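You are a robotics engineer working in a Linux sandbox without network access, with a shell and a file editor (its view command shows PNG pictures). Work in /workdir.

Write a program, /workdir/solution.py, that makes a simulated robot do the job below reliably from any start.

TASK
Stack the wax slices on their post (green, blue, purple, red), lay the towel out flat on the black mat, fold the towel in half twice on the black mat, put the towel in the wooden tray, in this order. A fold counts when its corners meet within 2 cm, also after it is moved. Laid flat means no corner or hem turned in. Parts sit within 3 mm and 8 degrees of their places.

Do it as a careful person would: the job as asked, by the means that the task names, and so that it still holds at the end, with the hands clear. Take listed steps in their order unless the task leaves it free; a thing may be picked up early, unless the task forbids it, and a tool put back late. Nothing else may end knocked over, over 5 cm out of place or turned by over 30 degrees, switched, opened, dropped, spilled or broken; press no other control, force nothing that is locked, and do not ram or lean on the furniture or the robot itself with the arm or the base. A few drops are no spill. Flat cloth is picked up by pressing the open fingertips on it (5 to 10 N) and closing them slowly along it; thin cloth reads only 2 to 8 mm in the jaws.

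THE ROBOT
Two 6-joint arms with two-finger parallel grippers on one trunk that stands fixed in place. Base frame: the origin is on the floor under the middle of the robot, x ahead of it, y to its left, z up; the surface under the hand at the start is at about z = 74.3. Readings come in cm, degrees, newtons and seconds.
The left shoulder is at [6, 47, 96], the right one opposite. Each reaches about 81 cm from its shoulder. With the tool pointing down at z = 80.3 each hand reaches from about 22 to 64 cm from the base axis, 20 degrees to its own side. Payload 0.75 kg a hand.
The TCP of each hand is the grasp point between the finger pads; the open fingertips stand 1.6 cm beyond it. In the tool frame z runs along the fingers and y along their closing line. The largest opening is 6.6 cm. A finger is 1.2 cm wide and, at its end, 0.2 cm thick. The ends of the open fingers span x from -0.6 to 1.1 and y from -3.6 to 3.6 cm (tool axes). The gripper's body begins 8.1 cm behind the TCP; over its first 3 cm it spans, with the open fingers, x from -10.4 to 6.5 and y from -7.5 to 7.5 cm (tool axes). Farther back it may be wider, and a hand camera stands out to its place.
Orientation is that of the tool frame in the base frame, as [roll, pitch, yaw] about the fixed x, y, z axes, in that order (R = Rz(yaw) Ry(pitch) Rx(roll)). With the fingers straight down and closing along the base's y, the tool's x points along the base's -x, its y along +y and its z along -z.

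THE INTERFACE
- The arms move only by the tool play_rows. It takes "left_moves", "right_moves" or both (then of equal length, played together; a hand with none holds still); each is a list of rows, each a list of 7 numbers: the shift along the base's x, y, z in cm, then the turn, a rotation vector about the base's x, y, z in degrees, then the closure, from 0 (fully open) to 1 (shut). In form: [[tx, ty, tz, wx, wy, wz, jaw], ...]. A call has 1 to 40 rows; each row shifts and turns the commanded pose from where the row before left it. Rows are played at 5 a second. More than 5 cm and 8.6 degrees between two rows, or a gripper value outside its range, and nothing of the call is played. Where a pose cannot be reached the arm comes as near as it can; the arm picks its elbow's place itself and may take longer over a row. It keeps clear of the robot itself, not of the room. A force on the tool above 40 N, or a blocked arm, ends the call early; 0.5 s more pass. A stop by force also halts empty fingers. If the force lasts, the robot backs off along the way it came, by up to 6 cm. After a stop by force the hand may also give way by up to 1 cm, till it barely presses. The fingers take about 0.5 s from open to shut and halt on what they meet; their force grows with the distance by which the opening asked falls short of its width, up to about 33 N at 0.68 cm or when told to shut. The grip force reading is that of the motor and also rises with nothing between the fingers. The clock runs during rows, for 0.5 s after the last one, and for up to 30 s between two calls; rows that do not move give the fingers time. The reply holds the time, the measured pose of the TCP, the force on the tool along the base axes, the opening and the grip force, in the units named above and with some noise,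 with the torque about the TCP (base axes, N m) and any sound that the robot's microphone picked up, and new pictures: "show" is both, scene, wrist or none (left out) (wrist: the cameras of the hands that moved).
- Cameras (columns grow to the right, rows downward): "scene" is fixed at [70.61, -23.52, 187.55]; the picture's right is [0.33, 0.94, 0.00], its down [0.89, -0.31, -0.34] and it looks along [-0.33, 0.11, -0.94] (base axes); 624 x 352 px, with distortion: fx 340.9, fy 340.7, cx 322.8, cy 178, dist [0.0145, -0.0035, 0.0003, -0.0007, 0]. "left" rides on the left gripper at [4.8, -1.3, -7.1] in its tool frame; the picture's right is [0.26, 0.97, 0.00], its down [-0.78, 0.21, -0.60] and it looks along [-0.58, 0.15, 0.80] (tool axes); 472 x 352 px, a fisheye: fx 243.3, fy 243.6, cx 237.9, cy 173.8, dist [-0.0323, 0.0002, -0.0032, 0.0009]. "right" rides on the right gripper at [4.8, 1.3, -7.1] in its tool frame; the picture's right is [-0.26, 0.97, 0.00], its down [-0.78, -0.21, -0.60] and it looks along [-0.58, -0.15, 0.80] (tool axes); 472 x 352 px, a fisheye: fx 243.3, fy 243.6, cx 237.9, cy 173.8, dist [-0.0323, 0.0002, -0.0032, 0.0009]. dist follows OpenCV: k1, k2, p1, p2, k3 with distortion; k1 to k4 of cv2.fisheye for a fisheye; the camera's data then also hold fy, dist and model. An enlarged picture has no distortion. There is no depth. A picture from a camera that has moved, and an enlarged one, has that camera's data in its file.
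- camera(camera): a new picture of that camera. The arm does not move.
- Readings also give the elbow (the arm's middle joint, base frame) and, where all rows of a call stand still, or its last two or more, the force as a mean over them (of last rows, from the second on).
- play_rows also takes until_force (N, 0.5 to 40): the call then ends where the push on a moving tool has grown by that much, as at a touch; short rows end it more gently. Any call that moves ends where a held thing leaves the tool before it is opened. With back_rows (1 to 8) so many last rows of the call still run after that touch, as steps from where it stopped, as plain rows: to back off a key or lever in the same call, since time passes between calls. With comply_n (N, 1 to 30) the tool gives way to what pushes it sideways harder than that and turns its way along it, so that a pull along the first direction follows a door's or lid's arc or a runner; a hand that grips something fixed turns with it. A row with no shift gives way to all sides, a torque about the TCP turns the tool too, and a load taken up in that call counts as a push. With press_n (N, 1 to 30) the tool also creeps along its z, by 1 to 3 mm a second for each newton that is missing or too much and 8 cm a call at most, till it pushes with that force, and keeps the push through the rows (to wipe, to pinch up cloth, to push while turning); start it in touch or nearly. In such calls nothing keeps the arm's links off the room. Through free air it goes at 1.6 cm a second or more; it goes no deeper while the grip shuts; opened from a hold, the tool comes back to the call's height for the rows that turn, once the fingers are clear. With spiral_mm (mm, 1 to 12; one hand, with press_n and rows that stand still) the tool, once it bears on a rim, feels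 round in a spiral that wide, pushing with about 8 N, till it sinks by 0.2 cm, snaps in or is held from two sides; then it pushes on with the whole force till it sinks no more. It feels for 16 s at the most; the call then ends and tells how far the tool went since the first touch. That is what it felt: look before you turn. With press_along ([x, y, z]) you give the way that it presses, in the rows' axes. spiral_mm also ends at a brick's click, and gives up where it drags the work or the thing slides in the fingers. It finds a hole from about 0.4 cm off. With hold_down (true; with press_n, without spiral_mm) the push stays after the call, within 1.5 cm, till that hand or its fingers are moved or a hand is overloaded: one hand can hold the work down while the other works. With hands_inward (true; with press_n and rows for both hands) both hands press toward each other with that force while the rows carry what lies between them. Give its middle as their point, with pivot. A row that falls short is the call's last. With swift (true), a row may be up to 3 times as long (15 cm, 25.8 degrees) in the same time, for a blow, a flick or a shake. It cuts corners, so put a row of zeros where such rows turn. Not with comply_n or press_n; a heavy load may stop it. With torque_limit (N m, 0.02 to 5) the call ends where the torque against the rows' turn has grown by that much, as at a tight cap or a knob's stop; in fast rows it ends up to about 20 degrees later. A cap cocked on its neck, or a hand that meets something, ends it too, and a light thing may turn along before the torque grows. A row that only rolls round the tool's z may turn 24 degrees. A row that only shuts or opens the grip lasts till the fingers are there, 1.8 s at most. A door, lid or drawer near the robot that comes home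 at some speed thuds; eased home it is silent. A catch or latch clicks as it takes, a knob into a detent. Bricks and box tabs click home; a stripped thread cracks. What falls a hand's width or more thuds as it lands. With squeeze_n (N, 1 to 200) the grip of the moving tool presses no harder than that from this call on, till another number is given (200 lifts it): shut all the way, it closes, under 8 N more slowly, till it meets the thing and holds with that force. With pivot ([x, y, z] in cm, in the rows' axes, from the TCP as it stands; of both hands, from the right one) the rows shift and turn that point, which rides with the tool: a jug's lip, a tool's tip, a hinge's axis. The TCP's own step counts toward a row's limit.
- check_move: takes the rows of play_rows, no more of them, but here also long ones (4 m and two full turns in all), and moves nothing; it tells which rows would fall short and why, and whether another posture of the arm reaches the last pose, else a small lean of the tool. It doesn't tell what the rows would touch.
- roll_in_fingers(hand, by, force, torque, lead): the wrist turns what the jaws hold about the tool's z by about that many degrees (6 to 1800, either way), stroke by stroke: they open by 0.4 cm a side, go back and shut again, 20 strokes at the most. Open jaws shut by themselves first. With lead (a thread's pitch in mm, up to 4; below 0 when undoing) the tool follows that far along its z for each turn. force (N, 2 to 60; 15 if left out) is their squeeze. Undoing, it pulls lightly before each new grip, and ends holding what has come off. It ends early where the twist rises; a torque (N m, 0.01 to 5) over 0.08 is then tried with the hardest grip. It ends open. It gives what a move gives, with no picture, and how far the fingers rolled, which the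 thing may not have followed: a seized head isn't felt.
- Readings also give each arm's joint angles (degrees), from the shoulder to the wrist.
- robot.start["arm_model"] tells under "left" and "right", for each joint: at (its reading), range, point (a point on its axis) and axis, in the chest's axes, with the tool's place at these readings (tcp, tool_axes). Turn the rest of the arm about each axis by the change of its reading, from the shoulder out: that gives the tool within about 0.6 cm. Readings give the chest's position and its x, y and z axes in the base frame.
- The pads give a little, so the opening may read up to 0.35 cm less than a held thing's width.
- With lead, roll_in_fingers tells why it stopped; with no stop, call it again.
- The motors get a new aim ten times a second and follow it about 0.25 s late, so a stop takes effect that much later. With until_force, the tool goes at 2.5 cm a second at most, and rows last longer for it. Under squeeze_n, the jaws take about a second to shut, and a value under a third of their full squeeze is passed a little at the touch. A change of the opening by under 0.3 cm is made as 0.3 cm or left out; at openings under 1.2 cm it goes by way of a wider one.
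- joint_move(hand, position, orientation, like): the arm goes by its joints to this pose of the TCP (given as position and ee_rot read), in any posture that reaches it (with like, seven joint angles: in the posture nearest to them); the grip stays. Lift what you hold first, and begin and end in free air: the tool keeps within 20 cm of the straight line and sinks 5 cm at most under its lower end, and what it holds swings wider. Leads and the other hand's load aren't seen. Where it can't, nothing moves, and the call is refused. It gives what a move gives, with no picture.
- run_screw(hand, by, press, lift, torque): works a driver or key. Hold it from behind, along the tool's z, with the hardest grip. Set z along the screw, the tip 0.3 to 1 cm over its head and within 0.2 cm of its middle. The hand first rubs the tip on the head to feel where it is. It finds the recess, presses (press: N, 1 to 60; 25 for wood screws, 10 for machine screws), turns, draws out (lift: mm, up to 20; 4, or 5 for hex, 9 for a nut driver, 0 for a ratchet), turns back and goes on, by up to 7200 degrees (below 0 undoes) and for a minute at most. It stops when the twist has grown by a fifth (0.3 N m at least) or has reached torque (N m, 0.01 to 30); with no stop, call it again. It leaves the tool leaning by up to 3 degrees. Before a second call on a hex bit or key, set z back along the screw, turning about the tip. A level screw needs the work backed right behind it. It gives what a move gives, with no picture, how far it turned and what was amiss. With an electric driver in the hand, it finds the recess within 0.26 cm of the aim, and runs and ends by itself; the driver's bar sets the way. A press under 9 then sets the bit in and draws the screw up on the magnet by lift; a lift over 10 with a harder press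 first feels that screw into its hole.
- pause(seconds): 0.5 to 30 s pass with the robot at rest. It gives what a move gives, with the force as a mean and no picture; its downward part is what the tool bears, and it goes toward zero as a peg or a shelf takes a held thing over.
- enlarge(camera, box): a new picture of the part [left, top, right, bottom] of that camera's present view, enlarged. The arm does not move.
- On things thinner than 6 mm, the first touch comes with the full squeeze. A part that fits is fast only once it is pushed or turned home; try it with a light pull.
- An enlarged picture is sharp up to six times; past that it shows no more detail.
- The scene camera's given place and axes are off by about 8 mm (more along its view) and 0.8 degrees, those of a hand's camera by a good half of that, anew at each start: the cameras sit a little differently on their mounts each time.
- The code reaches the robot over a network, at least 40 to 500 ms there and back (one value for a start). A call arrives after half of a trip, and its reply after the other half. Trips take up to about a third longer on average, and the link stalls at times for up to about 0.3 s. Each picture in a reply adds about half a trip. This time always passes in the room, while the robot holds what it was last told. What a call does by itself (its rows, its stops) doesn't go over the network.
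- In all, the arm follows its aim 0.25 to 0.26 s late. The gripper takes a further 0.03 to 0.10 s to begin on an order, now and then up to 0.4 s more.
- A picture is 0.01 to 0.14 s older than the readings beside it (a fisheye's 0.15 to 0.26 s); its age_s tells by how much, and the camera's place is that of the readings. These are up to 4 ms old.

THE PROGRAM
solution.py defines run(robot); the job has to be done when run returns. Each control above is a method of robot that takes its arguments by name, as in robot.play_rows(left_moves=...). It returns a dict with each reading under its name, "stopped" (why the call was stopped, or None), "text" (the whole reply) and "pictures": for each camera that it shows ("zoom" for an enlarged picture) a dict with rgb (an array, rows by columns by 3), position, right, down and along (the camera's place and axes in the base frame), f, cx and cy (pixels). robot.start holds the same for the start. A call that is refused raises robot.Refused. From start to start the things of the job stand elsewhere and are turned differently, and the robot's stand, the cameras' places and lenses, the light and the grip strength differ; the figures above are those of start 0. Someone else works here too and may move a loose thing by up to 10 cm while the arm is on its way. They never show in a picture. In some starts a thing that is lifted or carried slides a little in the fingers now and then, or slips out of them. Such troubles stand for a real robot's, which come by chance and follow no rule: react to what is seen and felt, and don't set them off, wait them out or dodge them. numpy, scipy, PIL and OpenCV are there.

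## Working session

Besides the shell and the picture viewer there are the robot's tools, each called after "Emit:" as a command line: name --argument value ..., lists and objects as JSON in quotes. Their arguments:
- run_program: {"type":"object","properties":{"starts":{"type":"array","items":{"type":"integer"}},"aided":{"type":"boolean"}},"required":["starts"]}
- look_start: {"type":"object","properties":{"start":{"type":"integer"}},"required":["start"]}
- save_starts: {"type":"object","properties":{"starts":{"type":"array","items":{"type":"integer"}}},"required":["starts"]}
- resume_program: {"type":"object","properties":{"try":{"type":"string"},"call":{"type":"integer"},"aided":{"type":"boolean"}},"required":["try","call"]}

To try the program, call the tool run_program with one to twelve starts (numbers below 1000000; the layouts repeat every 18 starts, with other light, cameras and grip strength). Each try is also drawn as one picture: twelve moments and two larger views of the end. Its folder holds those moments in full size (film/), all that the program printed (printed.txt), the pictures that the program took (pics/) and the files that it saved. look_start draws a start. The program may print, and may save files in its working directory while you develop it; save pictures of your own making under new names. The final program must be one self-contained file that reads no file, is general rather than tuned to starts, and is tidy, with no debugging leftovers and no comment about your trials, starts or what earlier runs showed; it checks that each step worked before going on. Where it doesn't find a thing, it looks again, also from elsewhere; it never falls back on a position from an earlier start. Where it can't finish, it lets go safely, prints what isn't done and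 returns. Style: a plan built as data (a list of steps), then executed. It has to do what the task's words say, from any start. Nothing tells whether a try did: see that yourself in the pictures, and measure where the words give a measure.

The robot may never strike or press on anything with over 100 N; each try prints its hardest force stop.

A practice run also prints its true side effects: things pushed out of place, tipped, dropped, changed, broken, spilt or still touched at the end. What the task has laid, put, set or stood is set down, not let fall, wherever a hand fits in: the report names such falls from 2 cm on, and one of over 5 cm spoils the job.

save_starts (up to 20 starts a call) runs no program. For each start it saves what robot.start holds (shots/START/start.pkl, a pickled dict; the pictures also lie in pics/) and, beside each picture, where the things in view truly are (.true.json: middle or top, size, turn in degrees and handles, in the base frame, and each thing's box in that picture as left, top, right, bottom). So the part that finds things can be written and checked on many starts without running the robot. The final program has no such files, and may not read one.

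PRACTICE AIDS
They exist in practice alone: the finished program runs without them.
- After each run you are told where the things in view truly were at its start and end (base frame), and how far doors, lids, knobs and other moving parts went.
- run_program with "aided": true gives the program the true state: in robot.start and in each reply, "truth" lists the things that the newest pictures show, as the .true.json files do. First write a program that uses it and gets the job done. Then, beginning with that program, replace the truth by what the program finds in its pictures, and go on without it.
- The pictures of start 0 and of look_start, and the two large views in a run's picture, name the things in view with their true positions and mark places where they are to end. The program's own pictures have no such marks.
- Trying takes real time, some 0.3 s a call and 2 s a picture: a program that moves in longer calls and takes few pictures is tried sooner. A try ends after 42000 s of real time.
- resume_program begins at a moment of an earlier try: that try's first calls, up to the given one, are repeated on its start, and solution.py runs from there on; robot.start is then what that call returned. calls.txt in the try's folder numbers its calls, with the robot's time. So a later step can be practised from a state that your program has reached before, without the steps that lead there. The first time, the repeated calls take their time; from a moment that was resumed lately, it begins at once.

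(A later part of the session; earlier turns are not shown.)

```bash
cd /workdir; cat src/a_geom.py src/b_arms.py
```

```text
import copy
import itertools
import math
from collections import namedtuple

import cv2
import numpy as np
from scipy import ndimage
from scipy.optimize import least_squares
from scipy.spatial.transform import Rotation

UP = np.array([0.0, 0.0, 1.0])


# ---------------------------------------------------------------- geometry

def unit(v):
    v = np.asarray(v, float)
    return v / max(np.linalg.norm(v), 1e-9)


def length(v):
    return float(np.linalg.norm(v))


def at_height(p, z):
    return np.array([p[0], p[1], z], float)


def heading(degrees):
    return np.array([math.cos(math.radians(degrees)), math.sin(math.radians(degrees))])


def bearing(v):
    return math.degrees(math.atan2(v[1], v[0]))


def wrap(degrees, period=360.0):
    return (degrees + period / 2) % period - period / 2


def turn(vector):
    """Rotation matrix of a rotation vector in degrees."""
    return Rotation.from_rotvec(np.asarray(vector, float), degrees=True).as_matrix()


def turn_vector(matrix):
    return Rotation.from_matrix(matrix).as_rotvec(degrees=True)


class View:
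    """A picture with its camera; axes holds right, down and along as columns."""

    def __init__(self, picture):
        self.rgb = np.asarray(picture["rgb"], np.uint8)
        self.position = np.array(picture["position"], float)
        axes = np.column_stack([picture["right"], picture["down"], picture["along"]])
        self.axes = Rotation.from_matrix(axes).as_matrix()
        self.focal = np.array([picture["f"], picture.get("fy", picture["f"])], float)
        self.centre = np.array([picture["cx"], picture["cy"]], float)
        self.model = picture.get("model")
        self.dist = np.array(picture.get("dist", []), float)

    def project(self, points):
        """Pixels of base-frame points."""
        p = (np.asarray(points, float) - self.position) @ self.axes
        if self.model == "fisheye":
            r = np.maximum(np.hypot(p[..., 0], p[..., 1]), 1e-9)
            t = np.arctan2(r, p[..., 2])
            bent = t * (1 + sum(k * t ** (2 * i + 2) for i, k in enumerate(self.dist)))
            xy = p[..., :2] * (bent / r)[..., None]
        else:
            xy = p[..., :2] / np.maximum(p[..., 2:], 1e-3)
            if self.dist.size:
                k1, k2, p1, p2, k3 = self.dist
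                x, y = np.moveaxis(np.clip(xy, -1.6, 1.6), -1, 0)
                s = x * x + y * y
                gain = 1 + s * (k1 + s * (k2 + s * k3))
                xy = np.stack([x * gain + 2 * p1 * x * y + p2 * (s + 2 * x * x),
                               y * gain + p1 * (s + 2 * y * y) + 2 * p2 * x * y], -1)
        return xy * self.focal + self.centre

    def rays(self, pixels):
        """Unit directions in the base frame through pixels."""
        pixels = np.asarray(pixels, float)
        xy = ((pixels - self.centre) / self.focal).reshape(-1, 2)
        if self.model == "fisheye":
            bent = np.maximum(np.hypot(*xy.T), 1e-9)
            t = bent.copy()
            for _ in range(8):
                t = bent / (1 + sum(k * t ** (2 * i + 2) for i, k in enumerate(self.dist)))
            d = np.column_stack([xy * (np.sin(t) / bent)[:, None], np.cos(t)])
        else:
            if self.dist.size:
                xy = cv2.undistortPoints(xy[:, None], np.eye(3), self.dist)[:, 0]
            d = np.column_stack([xy, np.ones(len(xy))])
            d /= np.linalg.norm(d, axis=1, keepdims=True)
        return (d @ self.axes.T).reshape(pixels.shape[:-1] + (3,))

    def on_level(self, pixels, z):
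        """Where the rays through pixels meet the level plane at height z."""
        d = self.rays(pixels)
        return self.position + d * ((z - self.position[2]) / np.minimum(d[..., 2:], -1e-3))

    def moved(self, change):
        """The same picture with its camera shifted (cm) and turned (degrees) by change[:3], change[3:]."""
        view = copy.copy(self)
        view.position, view.axes = self.position + change[:3], turn(change[3:]) @ self.axes
        return view


def sample(image, pixels):
    """Image values at a two-dimensional array of pixels; zero outside the image."""
    return cv2.remap(image, np.asarray(pixels, np.float32), None, cv2.INTER_LINEAR)


class TopView:
    """A picture redrawn on a level plane: rows run along the base's x, columns along its y."""

    def __init__(self, view, low, high, z, cell):
        self.low, self.z, self.cell = np.array(low[:2], float), z, cell
        x, y = np.meshgrid(np.arange(low[0], high[0], cell), np.arange(low[1], high[1], cell), indexing="ij")
        self.xy = np.stack([x, y], -1)
        self.pixels = view.project(np.stack([x, y, np.full_like(x, z)], -1))
        self.rgb = sample(view.rgb, self.pixels)
        self.seen = sample(np.ones(view.rgb.shape[:2], np.float32), self.pixels) > 0.99


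class Rectangle:
    """A level rectangle; size[0] is measured along the bearing `yaw`."""

    def __init__(self, middle, size, yaw):
        self.middle, self.size, self.yaw = np.array(middle[:2], float), np.array(size, float), yaw
        self.axes = np.array([heading(yaw), heading(yaw + 90)])
        self.corners = self.point(np.array([[-1, -1], [1, -1], [1, 1], [-1, 1]]) * self.size / 2)

    def point(self, local):
        return self.middle + np.asarray(local, float) @ self.axes

    def local(self, points):
        return (np.asarray(points, float)[..., :2] - self.middle) @ self.axes.T

    def outside(self, points):
        """How far points lie outside the rectangle; below zero inside."""
        return (np.abs(self.local(points)) - self.size / 2).max(-1)


# ---------------------------------------------------------------- arms

FULL_OPENING = 6.6
FINGERTIPS = np.array([0.3, 0.0, 1.6])      # the middle between the fingertips, in the tool frame
HAND_BOXES = np.array([[[-1.2, -3.5, -4.0], [1.2, 3.5, 0.0]],          # from FINGERTIPS, in the tool frame
                       [[-2.8, -5.5, -9.7], [2.8, 5.5, -4.0]],
                       [[-10.7, -7.5, -15.0], [6.5, 7.5, -8.7]]])
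MAX_ROWS = 40


def tool_axes(facing, lean=0.0):
    """Fingers down, closing square to the bearing `facing`, their tips swung toward it by `lean`."""
    return turn(UP * facing) @ turn([0, -lean, 0]) @ np.diag([-1.0, 1.0, -1.0])


class Pose:
    """Place of the middle between the fingertips, axes of the tool and opening of the jaws."""

    def __init__(self, place, axes, opening):
        self.place, self.axes, self.opening = np.array(place, float), axes, opening

    @property
    def tcp(self):
        return self.place - self.axes @ FINGERTIPS

    @property
    def facing(self):
        return bearing(self.axes[:, 1]) - 90

    def but(self, place=None, axes=None, opening=None, shift=(0, 0, 0)):
        return Pose((self.place if place is None else np.array(place, float)) + shift,
                    self.axes if axes is None else axes,
                    self.opening if opening is None else opening)

    def moved(self, change):
        return self.but(shift=change[:3], axes=turn(change[3:]) @ self.axes)

    def tipped(self, toward, angle):
        """The pose with the fingers swung toward a level direction."""
        return self.but(axes=turn(angle * np.cross(at_height(toward, 0), UP)) @ self.axes)

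    def backed(self, distance):
        return self.but(shift=-distance * self.axes[:, 2])

    def clearance(self, points):
        """The least distance from the hand to any of the points."""
        local = ((points - self.place) @ self.axes)[:, None]
        return np.maximum(HAND_BOXES[:, 0] - local, local - HAND_BOXES[:, 1]).max(-1).min()

    def change_from(self, other):
        return np.r_[self.place - other.place, turn_vector(self.axes @ other.axes.T)]


class Arm:
    """One arm: its build, the errors of its readings, and what it was last told."""

    def __init__(self, name, start):
        self.name, self.side = name, 1 if name == "left" else -1
        model = start["arm_model"][name]
        points = np.array(model["point"], float)
        self.shoulder = points[1] + start["chest position"]
        self.upper, self.fore = length(points[3] - points[1]), length(points[5] - points[3])
        self.tool = length(model["tcp"] - points[5])
        self.joint_errors, self.camera_error = np.zeros(6), np.zeros(3)
        self.update(start)
        camera = View(start["pictures"][name])
        self.camera_place = (camera.position - self.reading.place) @ self.reading.axes
        self.camera_axes = self.reading.axes.T @ camera.axes
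        self.command = self.reading.but(opening=FULL_OPENING)

    def update(self, reply):
        axes = Rotation.from_euler("xyz", reply[self.name + "_ee_rot"], degrees=True).as_matrix()
        self.reading = Pose(reply[self.name + "_position"] + axes @ FINGERTIPS, axes,
                            reply[self.name + "_opening"])
        self.force = np.array(reply[self.name + "_wrist_force"], float)

    @property
    def pose(self):
        """Where the fingertips are."""
        return self.to_true(self.reading)

    @property
    def aim(self):
        """Where the fingertips were told to be."""
        return self.to_true(self.command)

    def take_up_lag(self):
        """Counts further moves from where the hand has really got to."""
        self.command = self.reading.but(opening=self.command.opening)

    def to_true(self, pose):
        return pose.moved(self.jacobian(pose) @ self.joint_errors)

    def to_reading(self, pose):
        guess = pose.moved(-self.jacobian(pose) @ self.joint_errors)
        return pose.moved(-self.jacobian(guess) @ self.joint_errors)

    def outward(self, place):
        """Bearing from the shoulder to a place."""
        return bearing(np.asarray(place[:2]) - self.shoulder[:2])

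    def roll(self, pose):
        """About what the last joint reads in a pose."""
        return wrap(pose.facing - self.outward(pose.place))

    def wrist(self, pose):
        return pose.tcp - self.tool * pose.axes[:, 2]

    def spare_reach(self, pose):
        """How much farther from the shoulder the wrist could go at its height."""
        reach = self.wrist(pose) - self.shoulder
        lowest = math.radians(10)
        if reach[2] > (self.upper + self.fore) * math.sin(lowest):
            limit = math.sqrt(max((self.upper + self.fore) ** 2 - reach[2] ** 2, 0))
        else:
            drop = self.upper * math.sin(lowest) - reach[2]
            limit = self.upper * math.cos(lowest) + math.sqrt(max(self.fore ** 2 - drop ** 2, 0))
        return limit - length(reach[:2])

    def reaching(self, place, opening, facing=None, lean=0.0, most=90.0, spare=2.5):
        """The pose at a place with the least lean, from `lean` up, that the arm reaches with ease."""
        facing = self.outward(place) if facing is None else facing
        poses = [Pose(place, tool_axes(facing, a), opening) for a in np.arange(lean, max(most, lean) + 1, 2.0)]
        return next((pose for pose in poses if self.spare_reach(pose) >= spare),
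                    max(poses, key=self.spare_reach))

    def within_reach(self, pose):
        """The pose, tipped away from the shoulder as far as it takes to reach it."""
        tipped = (pose.tipped(heading(self.outward(pose.place)), angle) for angle in range(0, 42, 2))
        return next((other for other in tipped if self.spare_reach(other) >= 0.5), pose)

    def viewing(self, point, distance, swing=0.0):
        """A pose in which the hand's camera has a point at that distance in the free part of its picture."""
        for lean in range(0, 70, 2):
            axes = tool_axes(self.outward(point) + swing, lean)
            pose = Pose(point - axes @ (self.camera_place + distance * unit([-0.22, 0, 1])), axes, FULL_OPENING)
            if self.spare_reach(pose) >= 3:
                break
        return pose

    def jacobian(self, pose):
        """Shift (cm) and turn (degrees) of the fingertips for one degree of each joint."""
        wrist = self.wrist(pose)
        reach = wrist - self.shoulder
        out, span = unit(at_height(reach, 0)), length(reach)
        spread = (self.upper ** 2 + span ** 2 - self.fore ** 2) / (2 * self.upper * span)
        rise = math.asin(reach[2] / span) + math.acos(np.clip(spread, -1, 1))
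        elbow = self.shoulder + self.upper * (math.cos(rise) * out + math.sin(rise) * UP)
        across, forearm, along = np.cross(UP, out), unit(wrist - elbow), pose.axes[:, 2]
        axes = np.array([UP, across, across, forearm, unit(np.cross(forearm, along) + 0.05 * across), along])
        points = np.array([self.shoulder, self.shoulder, elbow, wrist, wrist, wrist])
        return np.vstack([np.radians(np.cross(axes, pose.place - points)).T, axes.T])

    def reading_at(self, view):
        """The reading of the fingertips that belongs to an uncorrected picture of the hand's camera."""
        axes = view.axes @ self.camera_axes.T
        return Pose(view.position - axes @ self.camera_place, axes, self.reading.opening)

    def camera_at(self, view, pose):
        """A picture with its camera put where it is when the fingertips have the given pose."""
        view = copy.copy(view)
        view.position = pose.place + pose.axes @ (self.camera_place + self.camera_error)
        view.axes = pose.axes @ self.camera_axes
        return view


class Leg:
    """A straight move between two poses that turns the wrist the way its range allows."""

    def __init__(self, arm, start, end):
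        self.start, self.end = start, end
        self.spin = UP * (arm.roll(end) - arm.roll(start) + arm.outward(end.place) - arm.outward(start.place))
        self.tip = turn_vector(turn(-self.spin) @ end.axes @ start.axes.T)

    def rows(self, step, spin):
        return max(math.ceil(max(length(self.end.place - self.start.place) / step,
                                 length(self.spin + self.tip) / spin) - 0.01), 1)

    def at(self, part):
        return self.end.but(shift=(part - 1) * (self.end.place - self.start.place),
                            axes=turn(part * self.spin) @ turn(part * self.tip) @ self.start.axes)


class Rig:
    """The robot: plays waypoints as rows and takes pictures with corrected cameras."""

    def __init__(self, robot):
        self.robot = robot
        self.arms = self.left, self.right = Arm("left", robot.start), Arm("right", robot.start)
        self.lenses = {name: View(picture) for name, picture in robot.start["pictures"].items()}
        self.scene_error = np.zeros(6)
        self.mat = None
        self.obstacles = {}

    def follow(self, paths, step=4.0, spin=7.5, **options):
        """Moves arms through equally long lists of poses; returns why it stopped early, or None."""
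        tracks = {arm: [arm.aim] for arm in paths}
        for goals in zip(*paths.values()):
            legs = [Leg(arm, tracks[arm][-1], arm.within_reach(goal)) for arm, goal in zip(paths, goals)]
            count = max(leg.rows(step, spin) for leg in legs)
            for track, leg in zip(tracks.values(), legs):
                track += [leg.at(row / count) for row in range(1, count + 1)]
        for first in range(1, len(track), MAX_ROWS):
            stopped = self.play({arm: [arm.to_reading(pose) for pose in track[first:first + MAX_ROWS]]
                                 for arm, track in tracks.items()}, **options)
            if stopped:
                return stopped
        return None

    def clearance(self, pose):
        return min((pose.clearance(points) for points in self.obstacles.values()), default=math.inf)

    def go(self, arm, *poses, **options):
        return self.follow({arm: poses}, **options)

    def play(self, commands, **options):
        rows = {}
        for arm, poses in commands.items():
            rows[arm.name + "_moves"] = [
                [*map(float, b.tcp - a.tcp), *map(float, b.change_from(a)[3:]),
                 float(np.clip(1 - b.opening / FULL_OPENING, 0, 1))]
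                for a, b in zip([arm.command, *poses], poses)]
        reply = self.robot.play_rows(**rows, **options)
        self.reply = reply
        stopped = reply["stopped"] or ("out of reach" if "out of reach" in reply["text"] else None)
        for arm in self.arms:
            arm.update(reply)
        for arm, poses in commands.items():
            arm.command = arm.reading.but(opening=poses[-1].opening) if stopped else poses[-1]
        return stopped

    def look(self, arm=None, at=None):
        """A picture of an arm's camera or the scene camera, enlarged round the points `at` if given."""
        name = arm.name if arm else "scene"
        if at is None:
            view = View(self.robot.camera(camera=name)["pictures"][name])
        else:
            lens = self.lenses[name]
            lens = arm.camera_at(lens, arm.pose) if arm else lens.moved(self.scene_error)
            pixels, size = lens.project(np.reshape(at, (-1, 3))), np.array(lens.rgb.shape[1::-1])
            low = np.clip(pixels.min(0), 0, size - 40)
            box = [*map(int, low), *map(int, np.clip(pixels.max(0), low + 40, size))]
            view = View(self.robot.enlarge(camera=name, box=box)["pictures"]["zoom"])
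        if arm is None:
            return view.moved(self.scene_error)
        arm.reading = arm.reading_at(view)
        return arm.camera_at(view, arm.pose)
```

```bash
cd /workdir; cat src/c_calib.py src/e_outline.py
```

```text
# ---------------------------------------------------------------- the mat and the calibration on it

MAT_TOP = 74.3
TABLE_TOP = 74.0
MAT_SIZE = (44.0, 45.0)
FINGER_APEXES = np.array([[0.5, -3.35, 0.0], [0.5, 3.35, 0.0]])     # from FINGERTIPS, jaws open


class Failure(Exception):
    """A step cannot be finished."""


def brightness(rgb):
    return rgb.astype(np.float32).mean(-1)


def find_mat(view):
    """The dark rectangle of the mat's size that has bright table along all its edges, or None."""
    cell, band = 0.5, 1.5
    top = TopView(view, (0, -70), (110, 70), MAT_TOP, cell)
    shade = np.log(brightness(top.rgb) + 10)
    grid = np.stack(np.meshgrid(*[np.arange(-70, 71) * cell] * 2, indexing="ij"), -1)
    best, mat = 0.25, None
    for yaw in range(-42, 45, 3):
        shape = Rectangle((0, 0), MAT_SIZE, yaw)
        away, local = shape.outside(grid), shape.local(grid) / MAT_SIZE
        contrasts = []
        for normal in ([1, 0], [-1, 0], [0, 1], [0, -1]):
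            edge = (local @ normal >= np.abs(local).max(-1)) & (np.abs(away) < band)
            outer, inner = edge & (away > 0), edge & (away <= 0)
            kernel = np.float32(outer / outer.sum() - inner / inner.sum())
            contrasts.append(np.minimum(cv2.filter2D(shade, -1, kernel), 0.8))
        score = (np.mean(contrasts, 0) + np.sort(contrasts, 0)[1]) / 2
        if score.max() > best:
            best, mat = score.max(), Rectangle(top.xy.reshape(-1, 2)[score.argmax()], MAT_SIZE, yaw)
    return mat


def align_with_mat(view, mat, reaches, doubt):
    """The change of a camera's pose that lays the mat's edges onto its picture, or None."""
    grey = brightness(view.rgb)
    spots = np.linspace(0.03, 0.97, 60)[:, None]
    ends = list(zip(mat.corners, np.roll(mat.corners, -1, 0)))
    points = np.array([at_height(p, MAT_TOP) for a, b in ends for p in a + spots * (b - a)])
    along = np.repeat([at_height(unit(b - a), 0) for a, b in ends], len(spots), 0)
    inside = [[at_height(mat.point((x, y)), MAT_TOP) for x in range(-15, 16, 2)] for y in range(-15, 16, 2)]
    black = max(np.percentile(sample(grey, view.project(inside)), 75), 5)
    change = np.zeros(6)
    for reach in reaches:
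        now = view.moved(change)
        pixels = now.project(points)
        normal = (now.project(points + 0.1 * along) - pixels)[:, ::-1] * [-1, 1]
        normal /= np.maximum(np.linalg.norm(normal, axis=1, keepdims=True), 1e-9)
        steps = np.arange(-reach, reach + 0.1, 0.25)

        def shade(offset):
            return sample(grey, pixels[:, None] + (steps + offset)[:, None] * normal[:, None]) / black

        is_edge = (np.abs(shade(-2.5) - 1) < 0.35) & (np.abs(shade(-6) - 1) < 0.35) & (shade(2.5) > 1.45)
        rise = (shade(0.75) - shade(-0.75)) * is_edge
        good = rise.max(1) > 0.15
        found = (pixels + steps[rise.argmax(1), None] * normal)[good]

        def misfit(x):
            return np.r_[((view.moved(x).project(points[good]) - found) * normal[good]).sum(1),
                         0.4 * x / np.repeat(doubt, 3)]

        change = least_squares(misfit, change, loss="cauchy", f_scale=max(reach / 10, 0.4)).x
    fitting = np.flatnonzero(good)[np.abs(misfit(change)[:-6]) < 0.7]
    return change if np.sort(np.bincount(fitting // len(spots), minlength=4))[1] >= 12 else None


def camera_error_from_fingers(view, pose):
    """How far a hand's camera sits off its given place, from the open fingertips seen against the mat."""
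    apexes = pose.place + FINGER_APEXES @ pose.axes.T
    grey = cv2.GaussianBlur(brightness(view.rgb), (0, 0), 0.8)
    window = np.stack(np.meshgrid(np.arange(-40, 40, 0.25), np.arange(-45, 55, 0.25)), -1)
    found = []
    for pixel in view.project(apexes):
        patch = sample(grey, pixel + window)
        blobs, _ = ndimage.label(patch < 0.72 * np.median(patch[:160]))
        from_below = np.bincount(blobs[-20:].ravel(), minlength=2)[1:]
        finger = (pixel + window)[blobs == from_below.argmax() + 1]
        if from_below.max() == 0:
            return None
        found.append(finger[finger[:, 1] <= finger[:, 1].min() + 0.5].mean(0) - [0, 1])
    fit = least_squares(lambda x: (view.project(apexes - pose.axes @ x) - found).ravel(), np.zeros(3))
    return fit.x if np.abs(fit.fun).max() < 1.5 and length(fit.x) < 2.2 else None


def fit_joint_errors(mat, sightings):
    """Sets the arms' joint errors from (arm, reading, pose seen) triples; returns the mat as they see it."""
    arms = list(dict.fromkeys(arm for arm, _, _ in sightings))

    def misfit(x):
        shift, spin, errors = at_height(x, 0), x[2] * UP, x[3:].reshape(-1, 6)
        rows = [x[:3] / [1.5, 1.5, 0.7], (errors / [1.0, 0.7, 1.0, 3.0, 2.0, 2.5]).ravel()]
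        for arm, reading, seen in sightings:
            lever = seen.place - at_height(mat.middle, 0)
            error = seen.change_from(reading) + np.r_[shift + np.cross(np.radians(spin), lever), spin]
            rows.append((arm.jacobian(reading) @ errors[arms.index(arm)] - error) / np.repeat([0.3, 0.6], 3))
        return np.concatenate(rows)

    x = least_squares(misfit, np.zeros(3 + 6 * len(arms)), loss="soft_l1", f_scale=2.0).x
    for arm, errors in zip(arms, x[3:].reshape(-1, 6)):
        arm.joint_errors = errors
    return Rectangle(mat.middle + x[:2], MAT_SIZE, mat.yaw + x[2])


def rest_pose(arm):
    """Beside the table's near edge, out of the scene camera's way."""
    return arm.reaching(arm.shoulder + [23, 14 if arm.side > 0 else 5, 4], FULL_OPENING)


def calibrate(rig):
    """Finds the mat, and on it the errors of the cameras and the joints."""
    rig.follow({arm: [rest_pose(arm)] for arm in rig.arms})
    scene = rig.look()
    mat = find_mat(scene)
    if mat is None:
        raise Failure("the black mat is not to be seen")
    sightings = []
    for arm in rig.arms:
        out = heading(arm.outward(mat.middle))
        shots = []
        for back, height, lean, swing in ((12, 25, 0, 0), (9, 20, 20, 15), (17, 15, 0, -10), (19, 24, 0, 10)):
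            place = at_height(mat.middle - back * out, MAT_TOP + height)
            paths = {other: [rest_pose(other)] for other in rig.arms}
            paths[arm] = [arm.reaching(place, FULL_OPENING, bearing(out) + swing, lean)]
            rig.follow({a: [p[0].but(shift=2 * UP), p[0], p[0], p[0]] for a, p in paths.items()})
            shots.append((rig.look(arm), arm.reading))
        errors = [e for e in (camera_error_from_fingers(*shot) for shot in shots) if e is not None]
        if errors:
            arm.camera_error = np.median(errors, 0)
        for view, reading in shots:
            view = arm.camera_at(view, reading)
            change = align_with_mat(view, mat, (40, 25, 12, 5, 3), (1.5, 6.0))
            if change is not None:
                view = view.moved(change)
                seen = arm.reading_at(view)
                sightings.append((arm, reading, seen.but(shift=-seen.axes @ arm.camera_error)))
    rig.mat = fit_joint_errors(mat, sightings)
    change = align_with_mat(scene, rig.mat, (12, 5, 3), (0.7, 0.5))
    if change is not None:
        rig.scene_error = change


# ---------------------------------------------------------------- seeing the towel and the tray

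TOWEL_LENGTH, TOWEL_WIDTH = 36.0, 28.0
CLOTH_TOP = MAT_TOP + 0.4
TRAY_FLOOR, TRAY_RIM = 74.5, 76.4


def yellowness(rgb):
    """About 0.5 on the towel, 0.3 on wood and 0 on what is grey."""
    red, green, blue = cv2.split(cv2.GaussianBlur(rgb.astype(np.float32), (0, 0), 0.8))
    return (np.minimum(red, green) - blue) / (np.maximum(red, green) + 4)


def largest_outline(top, mask, side=4.8):
    """The outline, as base x and y, of the largest patch of a top view's mask, or None."""
    mask = cv2.morphologyEx(np.uint8(mask), cv2.MORPH_OPEN, np.ones((3, 3), np.uint8))
    contours, _ = cv2.findContours(mask, cv2.RETR_EXTERNAL, cv2.CHAIN_APPROX_NONE)
    contour = max(contours, key=cv2.contourArea, default=None)
    if contour is None or cv2.contourArea(contour) * top.cell ** 2 < 15:
        return None
    return Outline(top.low + top.cell * contour[:, 0, ::-1], side)


def fit_line(points):
    """Middle, direction and scatter of points along a line."""
    middle = points.mean(0)
    _, spread, (along, _) = np.linalg.svd(points - middle, full_matrices=False)
    return middle, along * math.copysign(1, along @ (points[-1] - points[0])), spread[1] / len(points) ** 0.5


class Corner:
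    """A tip of an outline; neatness is near 1 where it is sharp and square, with straight sides."""

    def __init__(self, sides):
        self.place = sides[0][0]
        lines = [fit_line(side[4:]) for side in sides]
        self.edges = [along for _, along, _ in lines]
        self.inward = unit(sum(self.edges))
        self.angle = math.degrees(math.acos(np.clip(self.edges[0] @ self.edges[1], -1, 1)))
        self.neatness = 0.0
        if 50 < self.angle < 130:
            reach = np.linalg.solve(np.column_stack(self.edges) * [1, -1], lines[1][0] - lines[0][0])
            meeting = lines[0][0] + reach[0] * self.edges[0]
            blunt = np.linalg.norm(np.vstack(sides) - meeting, axis=1).min()
            self.neatness = math.exp(-((self.angle - 87) / 18) ** 2 - (blunt / 0.9) ** 2
                                     - (max(scatter for _, _, scatter in lines) / 0.22) ** 2)
            if blunt < 0.6:
                self.place = meeting


class Outline:
    """A closed outline on a level plane, with its tips and the smallest rectangle round it."""

    STEP = 0.15

    def __init__(self, points, side):
        points = ndimage.gaussian_filter1d(points, 1.0, axis=0, mode="wrap")
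        run = np.r_[0, np.cumsum(np.linalg.norm(np.diff(points, axis=0), axis=1))]
        self.points = np.column_stack([np.interp(np.arange(0, run[-1], self.STEP), run, c) for c in points.T])
        self.area = cv2.contourArea(np.float32(self.points))
        middle, size, yaw = cv2.minAreaRect(np.float32(self.points))
        self.box = Rectangle(middle, sorted(size)[::-1], wrap(yaw + 90 * (size[1] > size[0]), 180))
        ahead, behind = (np.roll(self.points, n, 0) - self.points for n in (-14, 14))
        bend = wrap(np.degrees(np.arctan2(*ahead.T) - np.arctan2(*-behind.T)))
        bend *= np.sign(bend.sum())
        tips = np.flatnonzero((bend > 30) & (bend == ndimage.maximum_filter1d(bend, 31, mode="wrap")))
        steps = np.arange(round(side / self.STEP))
        self.corners = [Corner([self.points.take(i + way * steps, 0, mode="wrap") for way in (-1, 1)]) for i in tips]

    def corner_like(self, tip, inward, within):
        """The place of the nearest corner to `tip` that points the same way, or None."""
        places = [c.place for c in self.corners if length(c.place - tip) < within and c.inward @ inward > 0.75]
        return min(places, key=lambda place: length(place - tip), default=None)

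    def edge_like(self, spot, inward, within):
        """Where a line through `spot` enters the outline, or None if that is not near the spot."""
        along, across = ((self.points - spot) @ [[inward[0], -inward[1]], [inward[1], inward[0]]]).T
        depths = along[(np.abs(across) < 0.6) & (np.abs(along) < within)]
        return spot + np.percentile(depths, 25) * inward if depths.size else None


def towel_in(view, low, high, z, cell=0.15, side=4.8):
    top = TopView(view, low, high, z, cell)
    return largest_outline(top, (sample(yellowness(view.rgb), top.pixels) > 0.385) & (top.rgb[..., 0] > 70), side)


def tray_in(view, mat):
    top = TopView(view, mat.middle + [-40, -68], mat.middle + [35, -10], TRAY_RIM, 0.25)
    shade = sample(yellowness(view.rgb), top.pixels)
    towel = ndimage.binary_dilation(shade > 0.385, iterations=3)
    return largest_outline(top, (shade > 0.22) & ~towel & top.seen)
```

```bash
cd /workdir; cat src/f_towel.py
```

```text
# ---------------------------------------------------------------- handling cloth

TOUCH = 0.3         # how much higher than the surface the fingertips read when they stand on it

# how far inside the border the inner finger lands, opening, tilt toward the cloth, thickness under the lower finger
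Style = namedtuple("Style", "bite opening tilt thickness")
ONE_LAYER = Style(3.1, 3.8, 0.0, 0.25)
TWO_LAYERS = Style(3.8, 5.0, 18.0, 0.0)
FOUR_LAYERS = Style(4.0, 6.2, 30.0, 0.0)


def holds_cloth(arm):
    return arm.command.opening == 0 and 0.06 < arm.reading.opening


def park(rig):
    """Takes both hands up and out of the scene camera's way."""
    rig.follow({arm: [arm.aim.but(place=at_height(arm.aim.place, max(arm.aim.place[2], 89))), rest_pose(arm)]
                for arm in rig.arms}, step=4.5)


def look_at_mat(rig):
    """The outline of the towel on and round the mat, or None."""
    low, high = rig.mat.middle - 29, rig.mat.middle + 29
    view = rig.look(at=[at_height(corner, MAT_TOP) for corner in Rectangle(rig.mat.middle, (48, 52), 0).corners])
    return towel_in(view, low, high, CLOTH_TOP)


class Pinch:
    """How an arm best pinches the cloth at a spot of its border; pose is None where it cannot."""

    def __init__(self, rig, arm, spot, inward, facing, style=ONE_LAYER):
        self.arm, self.spot, self.inward, self.style = arm, spot, inward, style
        self.cost, self.pose, self.along = math.inf, None, inward
        half = style.opening / 2 * heading(style.tilt)
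        for way, skew in itertools.product((-90, 90), range(-60, 61, 10) if style is ONE_LAYER else (-10, 0, 10)):
            along = heading(bearing(inward) + skew)
            place = at_height(spot + style.bite * unit(inward + 0.6 * along) - half[0] * along,
                              MAT_TOP + TOUCH + style.thickness + half[1])
            pose = arm.reaching(place, style.opening, bearing(along) + way, most=42).tipped(along, style.tilt)
            cost = (skew / 45) ** 2 + (wrap(pose.facing - facing) / 150) ** 2 + 2 * (1 + pose.axes[2, 2])
            if (cost < self.cost and arm.spare_reach(pose) > 0.8 and abs(arm.roll(pose)) < 150
                    and min(rig.clearance(pose.backed(d)) for d in (0, 4, 8)) > 1.5):
                self.cost, self.pose, self.along = cost, pose, along

    def correct(self, view):
        """Moves the pinch to where the hand's camera sees the spot; tells whether it is still there."""
        towel = towel_in(view, self.spot - 8, self.spot + 8, CLOTH_TOP, 0.08, 2.7)
        spot = towel and (towel.corner_like if self.style is ONE_LAYER else towel.edge_like)(self.spot, self.inward, 2.5)
        print("CORRECT", self.arm.name, self.spot, spot)
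        if spot is not None:
            self.spot, self.pose = spot, self.pose.but(shift=at_height(spot - self.spot, 0))
        return spot is not None or bool(towel and towel.edge_like(self.spot, self.inward, 2.0) is not None)


def hover(rig, poses, height=8.0):
    """Brings the hands to rest over their poses, coming from above."""
    rig.follow({arm: [pose.backed(height).but(shift=lift * UP) for lift in (5, 0, 0)]
                for arm, pose in poses.items()}, step=4.5)
    for arm in poses:
        arm.take_up_lag()


def touch_down(rig, poses):
    """Sets the open fingertips down with a light push."""
    rig.follow({arm: [pose.but(shift=1.8 * UP)] * 2 for arm, pose in poses.items()}, step=2.5)
    for arm in poses:
        arm.take_up_lag()
    rig.follow({arm: [pose.but(shift=-0.6 * UP)] for arm, pose in poses.items()}, step=1.2)


def shut_and_lift(rig, slides, press=5):
    """Shuts the fingers on the cloth while each hand slides as given; tells whether all hold it when lifted."""
    paths = {arm: [arm.aim] * 2 + [arm.aim.but(opening=0, shift=part * slide) for part in (0.3, 0.6, 0.85, 1, 1)]
             for arm, slide in slides.items()}
    rig.follow(paths, press_n=press, press_along=[0, 0, -1], squeeze_n=30)
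    rig.follow({arm: [arm.aim.but(shift=4.5 * UP)] for arm in slides}, step=1.5)
    for arm in slides:
        arm.take_up_lag()
    return all(holds_cloth(arm) for arm in slides)


def pick(rig, *pinches):
    """Makes the pinches, and notes in each where it holds the cloth; tells whether all hold."""
    hover(rig, {pinch.arm: pinch.pose for pinch in pinches})
    if not all(pinch.correct(rig.look(pinch.arm)) for pinch in pinches):
        return False
    touch_down(rig, {pinch.arm: pinch.pose for pinch in pinches})
    slides = {}
    for pinch in pinches:
        half = pinch.style.opening / 2 * heading(pinch.style.tilt)
        pinch.hold = pinch.arm.pose.place[:2] + half[0] * pinch.along
        print("HOLD", pinch.hold - pinch.spot)
        slides[pinch.arm] = at_height((1.0 if pinch.style.tilt else 0.6) * half[0] * pinch.along, -half[1])
    return shut_and_lift(rig, slides, PRESS2 if pinch.style.tilt else 5)


def set_down(rig, poses, outward):
    """Lowers held cloth onto the poses and lets go."""
    for arm in poses:
        arm.take_up_lag()
    rig.follow({arm: [pose, pose] for arm, pose in poses.items()}, step=1.3)
    rig.follow({arm: [pose.but(opening=FULL_OPENING, shift=0.5 * UP), pose.but(opening=FULL_OPENING, shift=0.8 * UP)] for arm, pose in poses.items()})
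    for arm in poses:
        rig.look(arm)
    rig.follow({arm: [arm.aim.but(shift=at_height(STROKE * outward[arm], z)) for z in (0, 8)] for arm in poses}, step=2)


def let_go(rig):
    """Lowers what the hands hold to the table and opens them."""
    for arm in rig.arms:
        if holds_cloth(arm):
            rig.go(arm, arm.reaching(at_height(arm.pose.place, CLOTH_TOP + 3), 0, arm.pose.facing, most=45), step=3)
    rig.follow({arm: [arm.aim.but(opening=FULL_OPENING)] * 2 for arm in rig.arms})
    park(rig)


# ---------------------------------------------------------------- laying the towel flat

def near_edge(rig):
    return rig.mat.middle[0] - MAT_SIZE[0] / 2


def middle_line(rig):
    """The y, as nearly between the arms as can be, on which the towel's length fits on the mat."""
    return np.clip(0, rig.mat.middle[1] - 2.5, rig.mat.middle[1] + 2.5)


def pick_from_heap(rig, attempt):
    """Pinches the towel where it lies bunched, near its border; returns the arm that holds it, or None."""
    heap = towel_in(rig.look(), (10, -70), (100, 90), 76.5, 0.4)
    if heap is None:
        raise Failure("the towel is not to be seen")
    arm = rig.left if heap.box.middle[1] > 0 else rig.right
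    rig.go(arm, arm.viewing(at_height(heap.box.middle, 76.5), 36), step=4.5)
    rig.go(arm, arm.aim)
    heap = towel_in(rig.look(arm), heap.box.middle - 28, heap.box.middle + 28, 76.5, 0.2)
    if heap is None:
        return None
    inner = Rectangle(heap.box.middle, np.maximum(heap.box.size - 6.5 - 0.6 * attempt, 0.5), heap.box.yaw)
    spot = min(inner.corners, key=lambda corner: length(corner - arm.shoulder[:2]))
    pose = arm.reaching(at_height(spot, CLOTH_TOP), 3.8, bearing(inner.middle - spot), most=30)
    hover(rig, {arm: pose})
    touch_down(rig, {arm: pose})
    return arm if shut_and_lift(rig, {arm: np.zeros(3)}, press=6) else None


def trail(rig, arm):
    """Lets the towel hang from one hand and draws it over the mat, so that its lowest corner trails."""
    here, near = arm.pose.place, near_edge(rig)
    start = np.array([near + 7, -arm.side * 17 + 0.3 * rig.mat.middle[1], MAT_TOP + 45])
    end = np.array([near + 21, arm.side * 17 + 0.6 * rig.mat.middle[1], MAT_TOP + 15])
    way = [arm.reaching(at_height(here, 98), 0, lean=20), arm.reaching(at_height(here, 126), 0, lean=50),
           arm.reaching([min(here[0], near + 26), rig.mat.middle[1] / 2, 125], 0, lean=50),
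           *[arm.reaching(start, 0, lean=40)] * 3, arm.reaching(end, 0, lean=20)]
    return None if rig.go(arm, *way, step=3.8) else unit((end - start)[:2])


def pick_tail(rig, arm, drawn):
    """Pinches the trailing end of the towel."""
    for _ in range(3):
        towel = look_at_mat(rig)
        if towel is None or not towel.corners:
            return False
        pinches = {corner: Pinch(rig, arm, corner.place, corner.inward, -arm.side * 20) for corner in towel.corners}
        pinch = pinches[min(pinches, key=lambda c: pinches[c].cost + c.place @ drawn - 5 * c.neatness)]
        if pinch.pose is None:
            return False
        if pick(rig, pinch):
            return True
        rig.go(arm, arm.aim.but(shift=8 * UP), rest_pose(arm))
    return False


def pair_merit(a, b):
    """How likely two tips are the ends of one of the towel's edges, best of a long one."""
    span, way = length(b.place - a.place), unit(b.place - a.place)
    merit = 1.2 * math.exp(-((span - TOWEL_LENGTH + 1) / 6) ** 2) + span / 100
    for corner, toward in ((a, way), (b, -way)):
        off = min(abs(wrap(bearing(edge) - bearing(toward))) for edge in corner.edges)
        merit += corner.neatness * (0.6 + math.exp(-(off / 22) ** 2)) + (150 - corner.angle) / 300
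    return merit


def choose_pair(rig, towel):
    """Pinch poses for both hands at the two most promising tips of the towel, or None."""
    best, choice = -math.inf, None
    for a in towel.corners:
        for b in towel.corners:
            across = a.place - b.place
            if length(across) < 20 or abs(wrap(bearing(across) - 90)) > 85 or pair_merit(a, b) < best:
                continue
            pinches = [Pinch(rig, arm, corner.place, corner.inward, bearing(across) - 90 - arm.side * 80)
                       for arm, corner in zip(rig.arms, (a, b))]
            merit = pair_merit(a, b) - 0.12 * sum(pinch.cost for pinch in pinches)
            if merit > best:
                best, choice = merit, pinches
    return choice


def abreast(rig, waypoints):
    """Paths of both hands through (x, height over the mat, distance between the hands, turn toward each other)."""
    return {arm: [arm.reaching([x, middle_line(rig) + arm.side * span / 2, MAT_TOP + height], 0, -arm.side * facing,
                               lean=min(height, 20)) for x, height, span, facing in waypoints] for arm in rig.arms}


def hand_span(rig):
    return length(rig.left.pose.place - rig.right.pose.place)


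def stretch_and_lay(rig):
    """Holds the towel up between both hands, draws it taut and drags it onto the mat."""
    near, span = near_edge(rig), max(hand_span(rig) - 4, 17)
    x = np.clip((rig.left.pose.place[0] + rig.right.pose.place[0]) / 2, near + 6, near + 18)
    rig.follow({arm: [arm.aim.but(shift=5 * UP), *path] for arm, path in
                abreast(rig, [(x, 30, span - 1, 80), (near + 3, 35, span - 1, 80), (near + 3, 35, span + 1, 80)]).items()})
    rig.follow(abreast(rig, [(near + 3, 35, 43, 80)]), step=0.5, until_force=6)
    span = hand_span(rig)
    print("TAUT", span)
    hang = TOWEL_LENGTH if span < 29.5 else TOWEL_WIDTH
    span, end = min(span - 1.2, 37), near + hang + 2.0
    rig.follow(abreast(rig, [(near - 6, hang + 3, span, 80), (near - 6, hang, span, 80), (near + 7, hang - 9, span, 75),
                             (end - 7, 7, span, 55), (end - 1.5, 3, span, 45)]), step=3)
    poses = {arm: path[0] for arm, path in abreast(rig, [(end, 1.3, span, 45)]).items()}
    set_down(rig, poses, {arm: heading(arm.side * 40) for arm in rig.arms})


def lies_flat(rig, towel):
    """Whether the outline is the whole towel's, with four square corners, all on the mat."""
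    corners = [corner for corner in towel.corners if corner.neatness > 0.2]
    print("FLAT?", towel.box.size, towel.box.yaw, towel.area, [(c.place, round(c.neatness, 2)) for c in towel.corners])
    return (len(corners) == 4 and towel.area > 0.945 * TOWEL_LENGTH * TOWEL_WIDTH
            and rig.mat.outside(towel.points).max() < 0)


def lay_flat(rig):
    misses = 0
    for _ in range(7):
        park(rig)
        towel = look_at_mat(rig)
        if towel and lies_flat(rig, towel):
            return towel
        pair = towel and rig.mat.outside(towel.box.middle) < 0 and choose_pair(rig, towel)
        if pair:
            held = pick(rig, *pair)
        else:
            arm = pick_from_heap(rig, misses)
            misses += arm is None
            drawn = arm and trail(rig, arm)
            held = drawn is not None and pick_tail(rig, rig.arms[arm is rig.left], drawn)
        if held:
            stretch_and_lay(rig)
        else:
            let_go(rig)
    raise Failure("the towel does not lie flat")


# ---------------------------------------------------------------- folding

def own_corners(towel):
    """The tips at the corners of a rectangular outline along y: far right, far left, near left, near right."""
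    box = Rectangle(towel.box.middle, towel.box.size, 90 + wrap(towel.box.yaw - 90, 180))
    return [min(towel.corners, key=lambda tip: length(tip.place - corner)) for corner in box.corners]


def mirrored(offset, inward, onto):
    """What becomes of an offset from a corner when the corner is turned over onto another."""
    return length(offset) * heading(bearing(onto) + bearing(inward) - bearing(offset))


def first_fold(rig, towel):
    far_right, far_left, near_left, near_right = own_corners(towel)
    targets = {Pinch(rig, arm, a.place, a.inward, -arm.side * 45): b
               for arm, a, b in ((rig.left, far_left, near_left), (rig.right, far_right, near_right))}
    if not all(pinch.pose for pinch in targets) or not pick(rig, *targets):
        return False
    paths, goals = {}, {}
    for pinch, target in targets.items():
        arm = pinch.arm
        start, facing = arm.pose.place, pinch.pose.facing
        goal = at_height(target.place + 0.9 * mirrored(pinch.hold - pinch.spot, pinch.inward, target.inward), MAT_TOP + 1.6)
        swing = wrap(bearing(target.inward) - arm.side * 90 - facing)
        paths[arm] = [arm.reaching(at_height(start + s * (goal - start), MAT_TOP + height), 0, facing + min(1.15 * s, 1) * swing)
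                      for s, height in ((0.2, 8), (0.5, 11), (0.75, 8), (0.88, 4.5), (0.88, 4.5))]
        goals[arm] = arm.reaching(goal, 0, facing + swing)
    rig.follow(paths, step=2)
    for pinch, target in targets.items():
        below = towel_in(rig.look(pinch.arm), target.place - 8, target.place + 8, CLOTH_TOP, 0.08, 2.2)
        seen = below and below.corner_like(target.place, target.inward, 2.0)
        print("TARGET", target.place, seen)
        if seen is not None:
            goals[pinch.arm] = goals[pinch.arm].but(shift=at_height(seen - target.place, 0))
    set_down(rig, goals, {pinch.arm: -target.inward for pinch, target in targets.items()})
    return True


def second_fold(rig, towel):
    arm = rig.right
    far_right, far_left, near_left, near_right = (corner.place for corner in own_corners(towel))
    start, goal = (far_right + near_right) / 2, (far_left + near_left) / 2
    way = unit(goal - start)
    pinch = Pinch(rig, arm, start, way, 0, TWO_LAYERS)
    if pinch.pose is None or not pick(rig, pinch):
        return False
    rig.look(arm)
    pose = Pose(pinch.pose.place, tool_axes(pinch.pose.facing), 0)
    drag = next(d for d in range(30) if arm.spare_reach(pose.but(place=at_height(goal - (3 + d) * way, CLOTH_TOP))) > -3)
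    print("DRAG", drag)
    if drag:
        rig.go(arm, arm.aim.but(place=at_height(start - (drag - 4.5) * way, MAT_TOP + 4.5)), step=2)
        goal = goal - drag * way
        towel = look_at_mat(rig)
        goal = np.mean([min((c.place for c in towel.corners), key=lambda p: length(p - corner + drag * way))
                        for corner in (far_left, near_left)], 0)
    rig.go(arm, *[pose.but(place=at_height(goal - back * way, MAT_TOP + height))
                  for back, height in ((27, 10), (18, 13), (11, 9.5), (7, 5.5), (7, 5.5))], step=2)
    below = towel_in(rig.look(arm), goal - 10, goal + 10, CLOTH_TOP, 0.08, 2.2)
    seen = below and below.edge_like(goal, -way, 2.5)
    print("TARGET", goal, seen)
    goal = (goal if seen is None else seen) + 0.8 * mirrored(pinch.hold - pinch.spot, way, -way)
    set_down(rig, {arm: pose.but(place=at_height(goal, MAT_TOP + 2.3))}, {arm: way})
    return True


def put_in_tray(rig, towel):
    arm = rig.right
    tray = tray_in(rig.look(), rig.mat).box
    far_right, far_left, near_left, near_right = (corner.place for corner in own_corners(towel))
    closed, loose = (far_right + near_right) / 2, (far_left + near_left) / 2
    pinch = Pinch(rig, arm, closed, unit(loose - closed), 0, FOUR_LAYERS)
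    if pinch.pose is None or not pick(rig, pinch):
        return False
    rig.look(arm)
    way = heading(tray.yaw + 180)
    rig.go(arm, arm.aim.but(place=at_height(0.65 * closed + 0.35 * loose, MAT_TOP + 11)),
           arm.reaching(at_height(0.3 * closed + 0.7 * loose, MAT_TOP + 22), 0, 0), step=2.5)
    rig.look(arm)
    rig.go(arm, *[arm.reaching(at_height(tray.middle + s * way, TRAY_FLOOR + height), 0, tray.yaw - 90).tipped(-way, tilt)
                  for s, height, tilt in ((START, 22, 0), (START, 17, 0), (START / 2 + 1.5, 10.5, 10), (2, 6, 25), (4.5, 4, 30))], step=2.2)
    rig.look(arm)
    set_down(rig, {arm: arm.aim.but(place=at_height(tray.middle + 6 * way, TRAY_FLOOR + 2.2))}, {arm: 0 * way})
    return True
```

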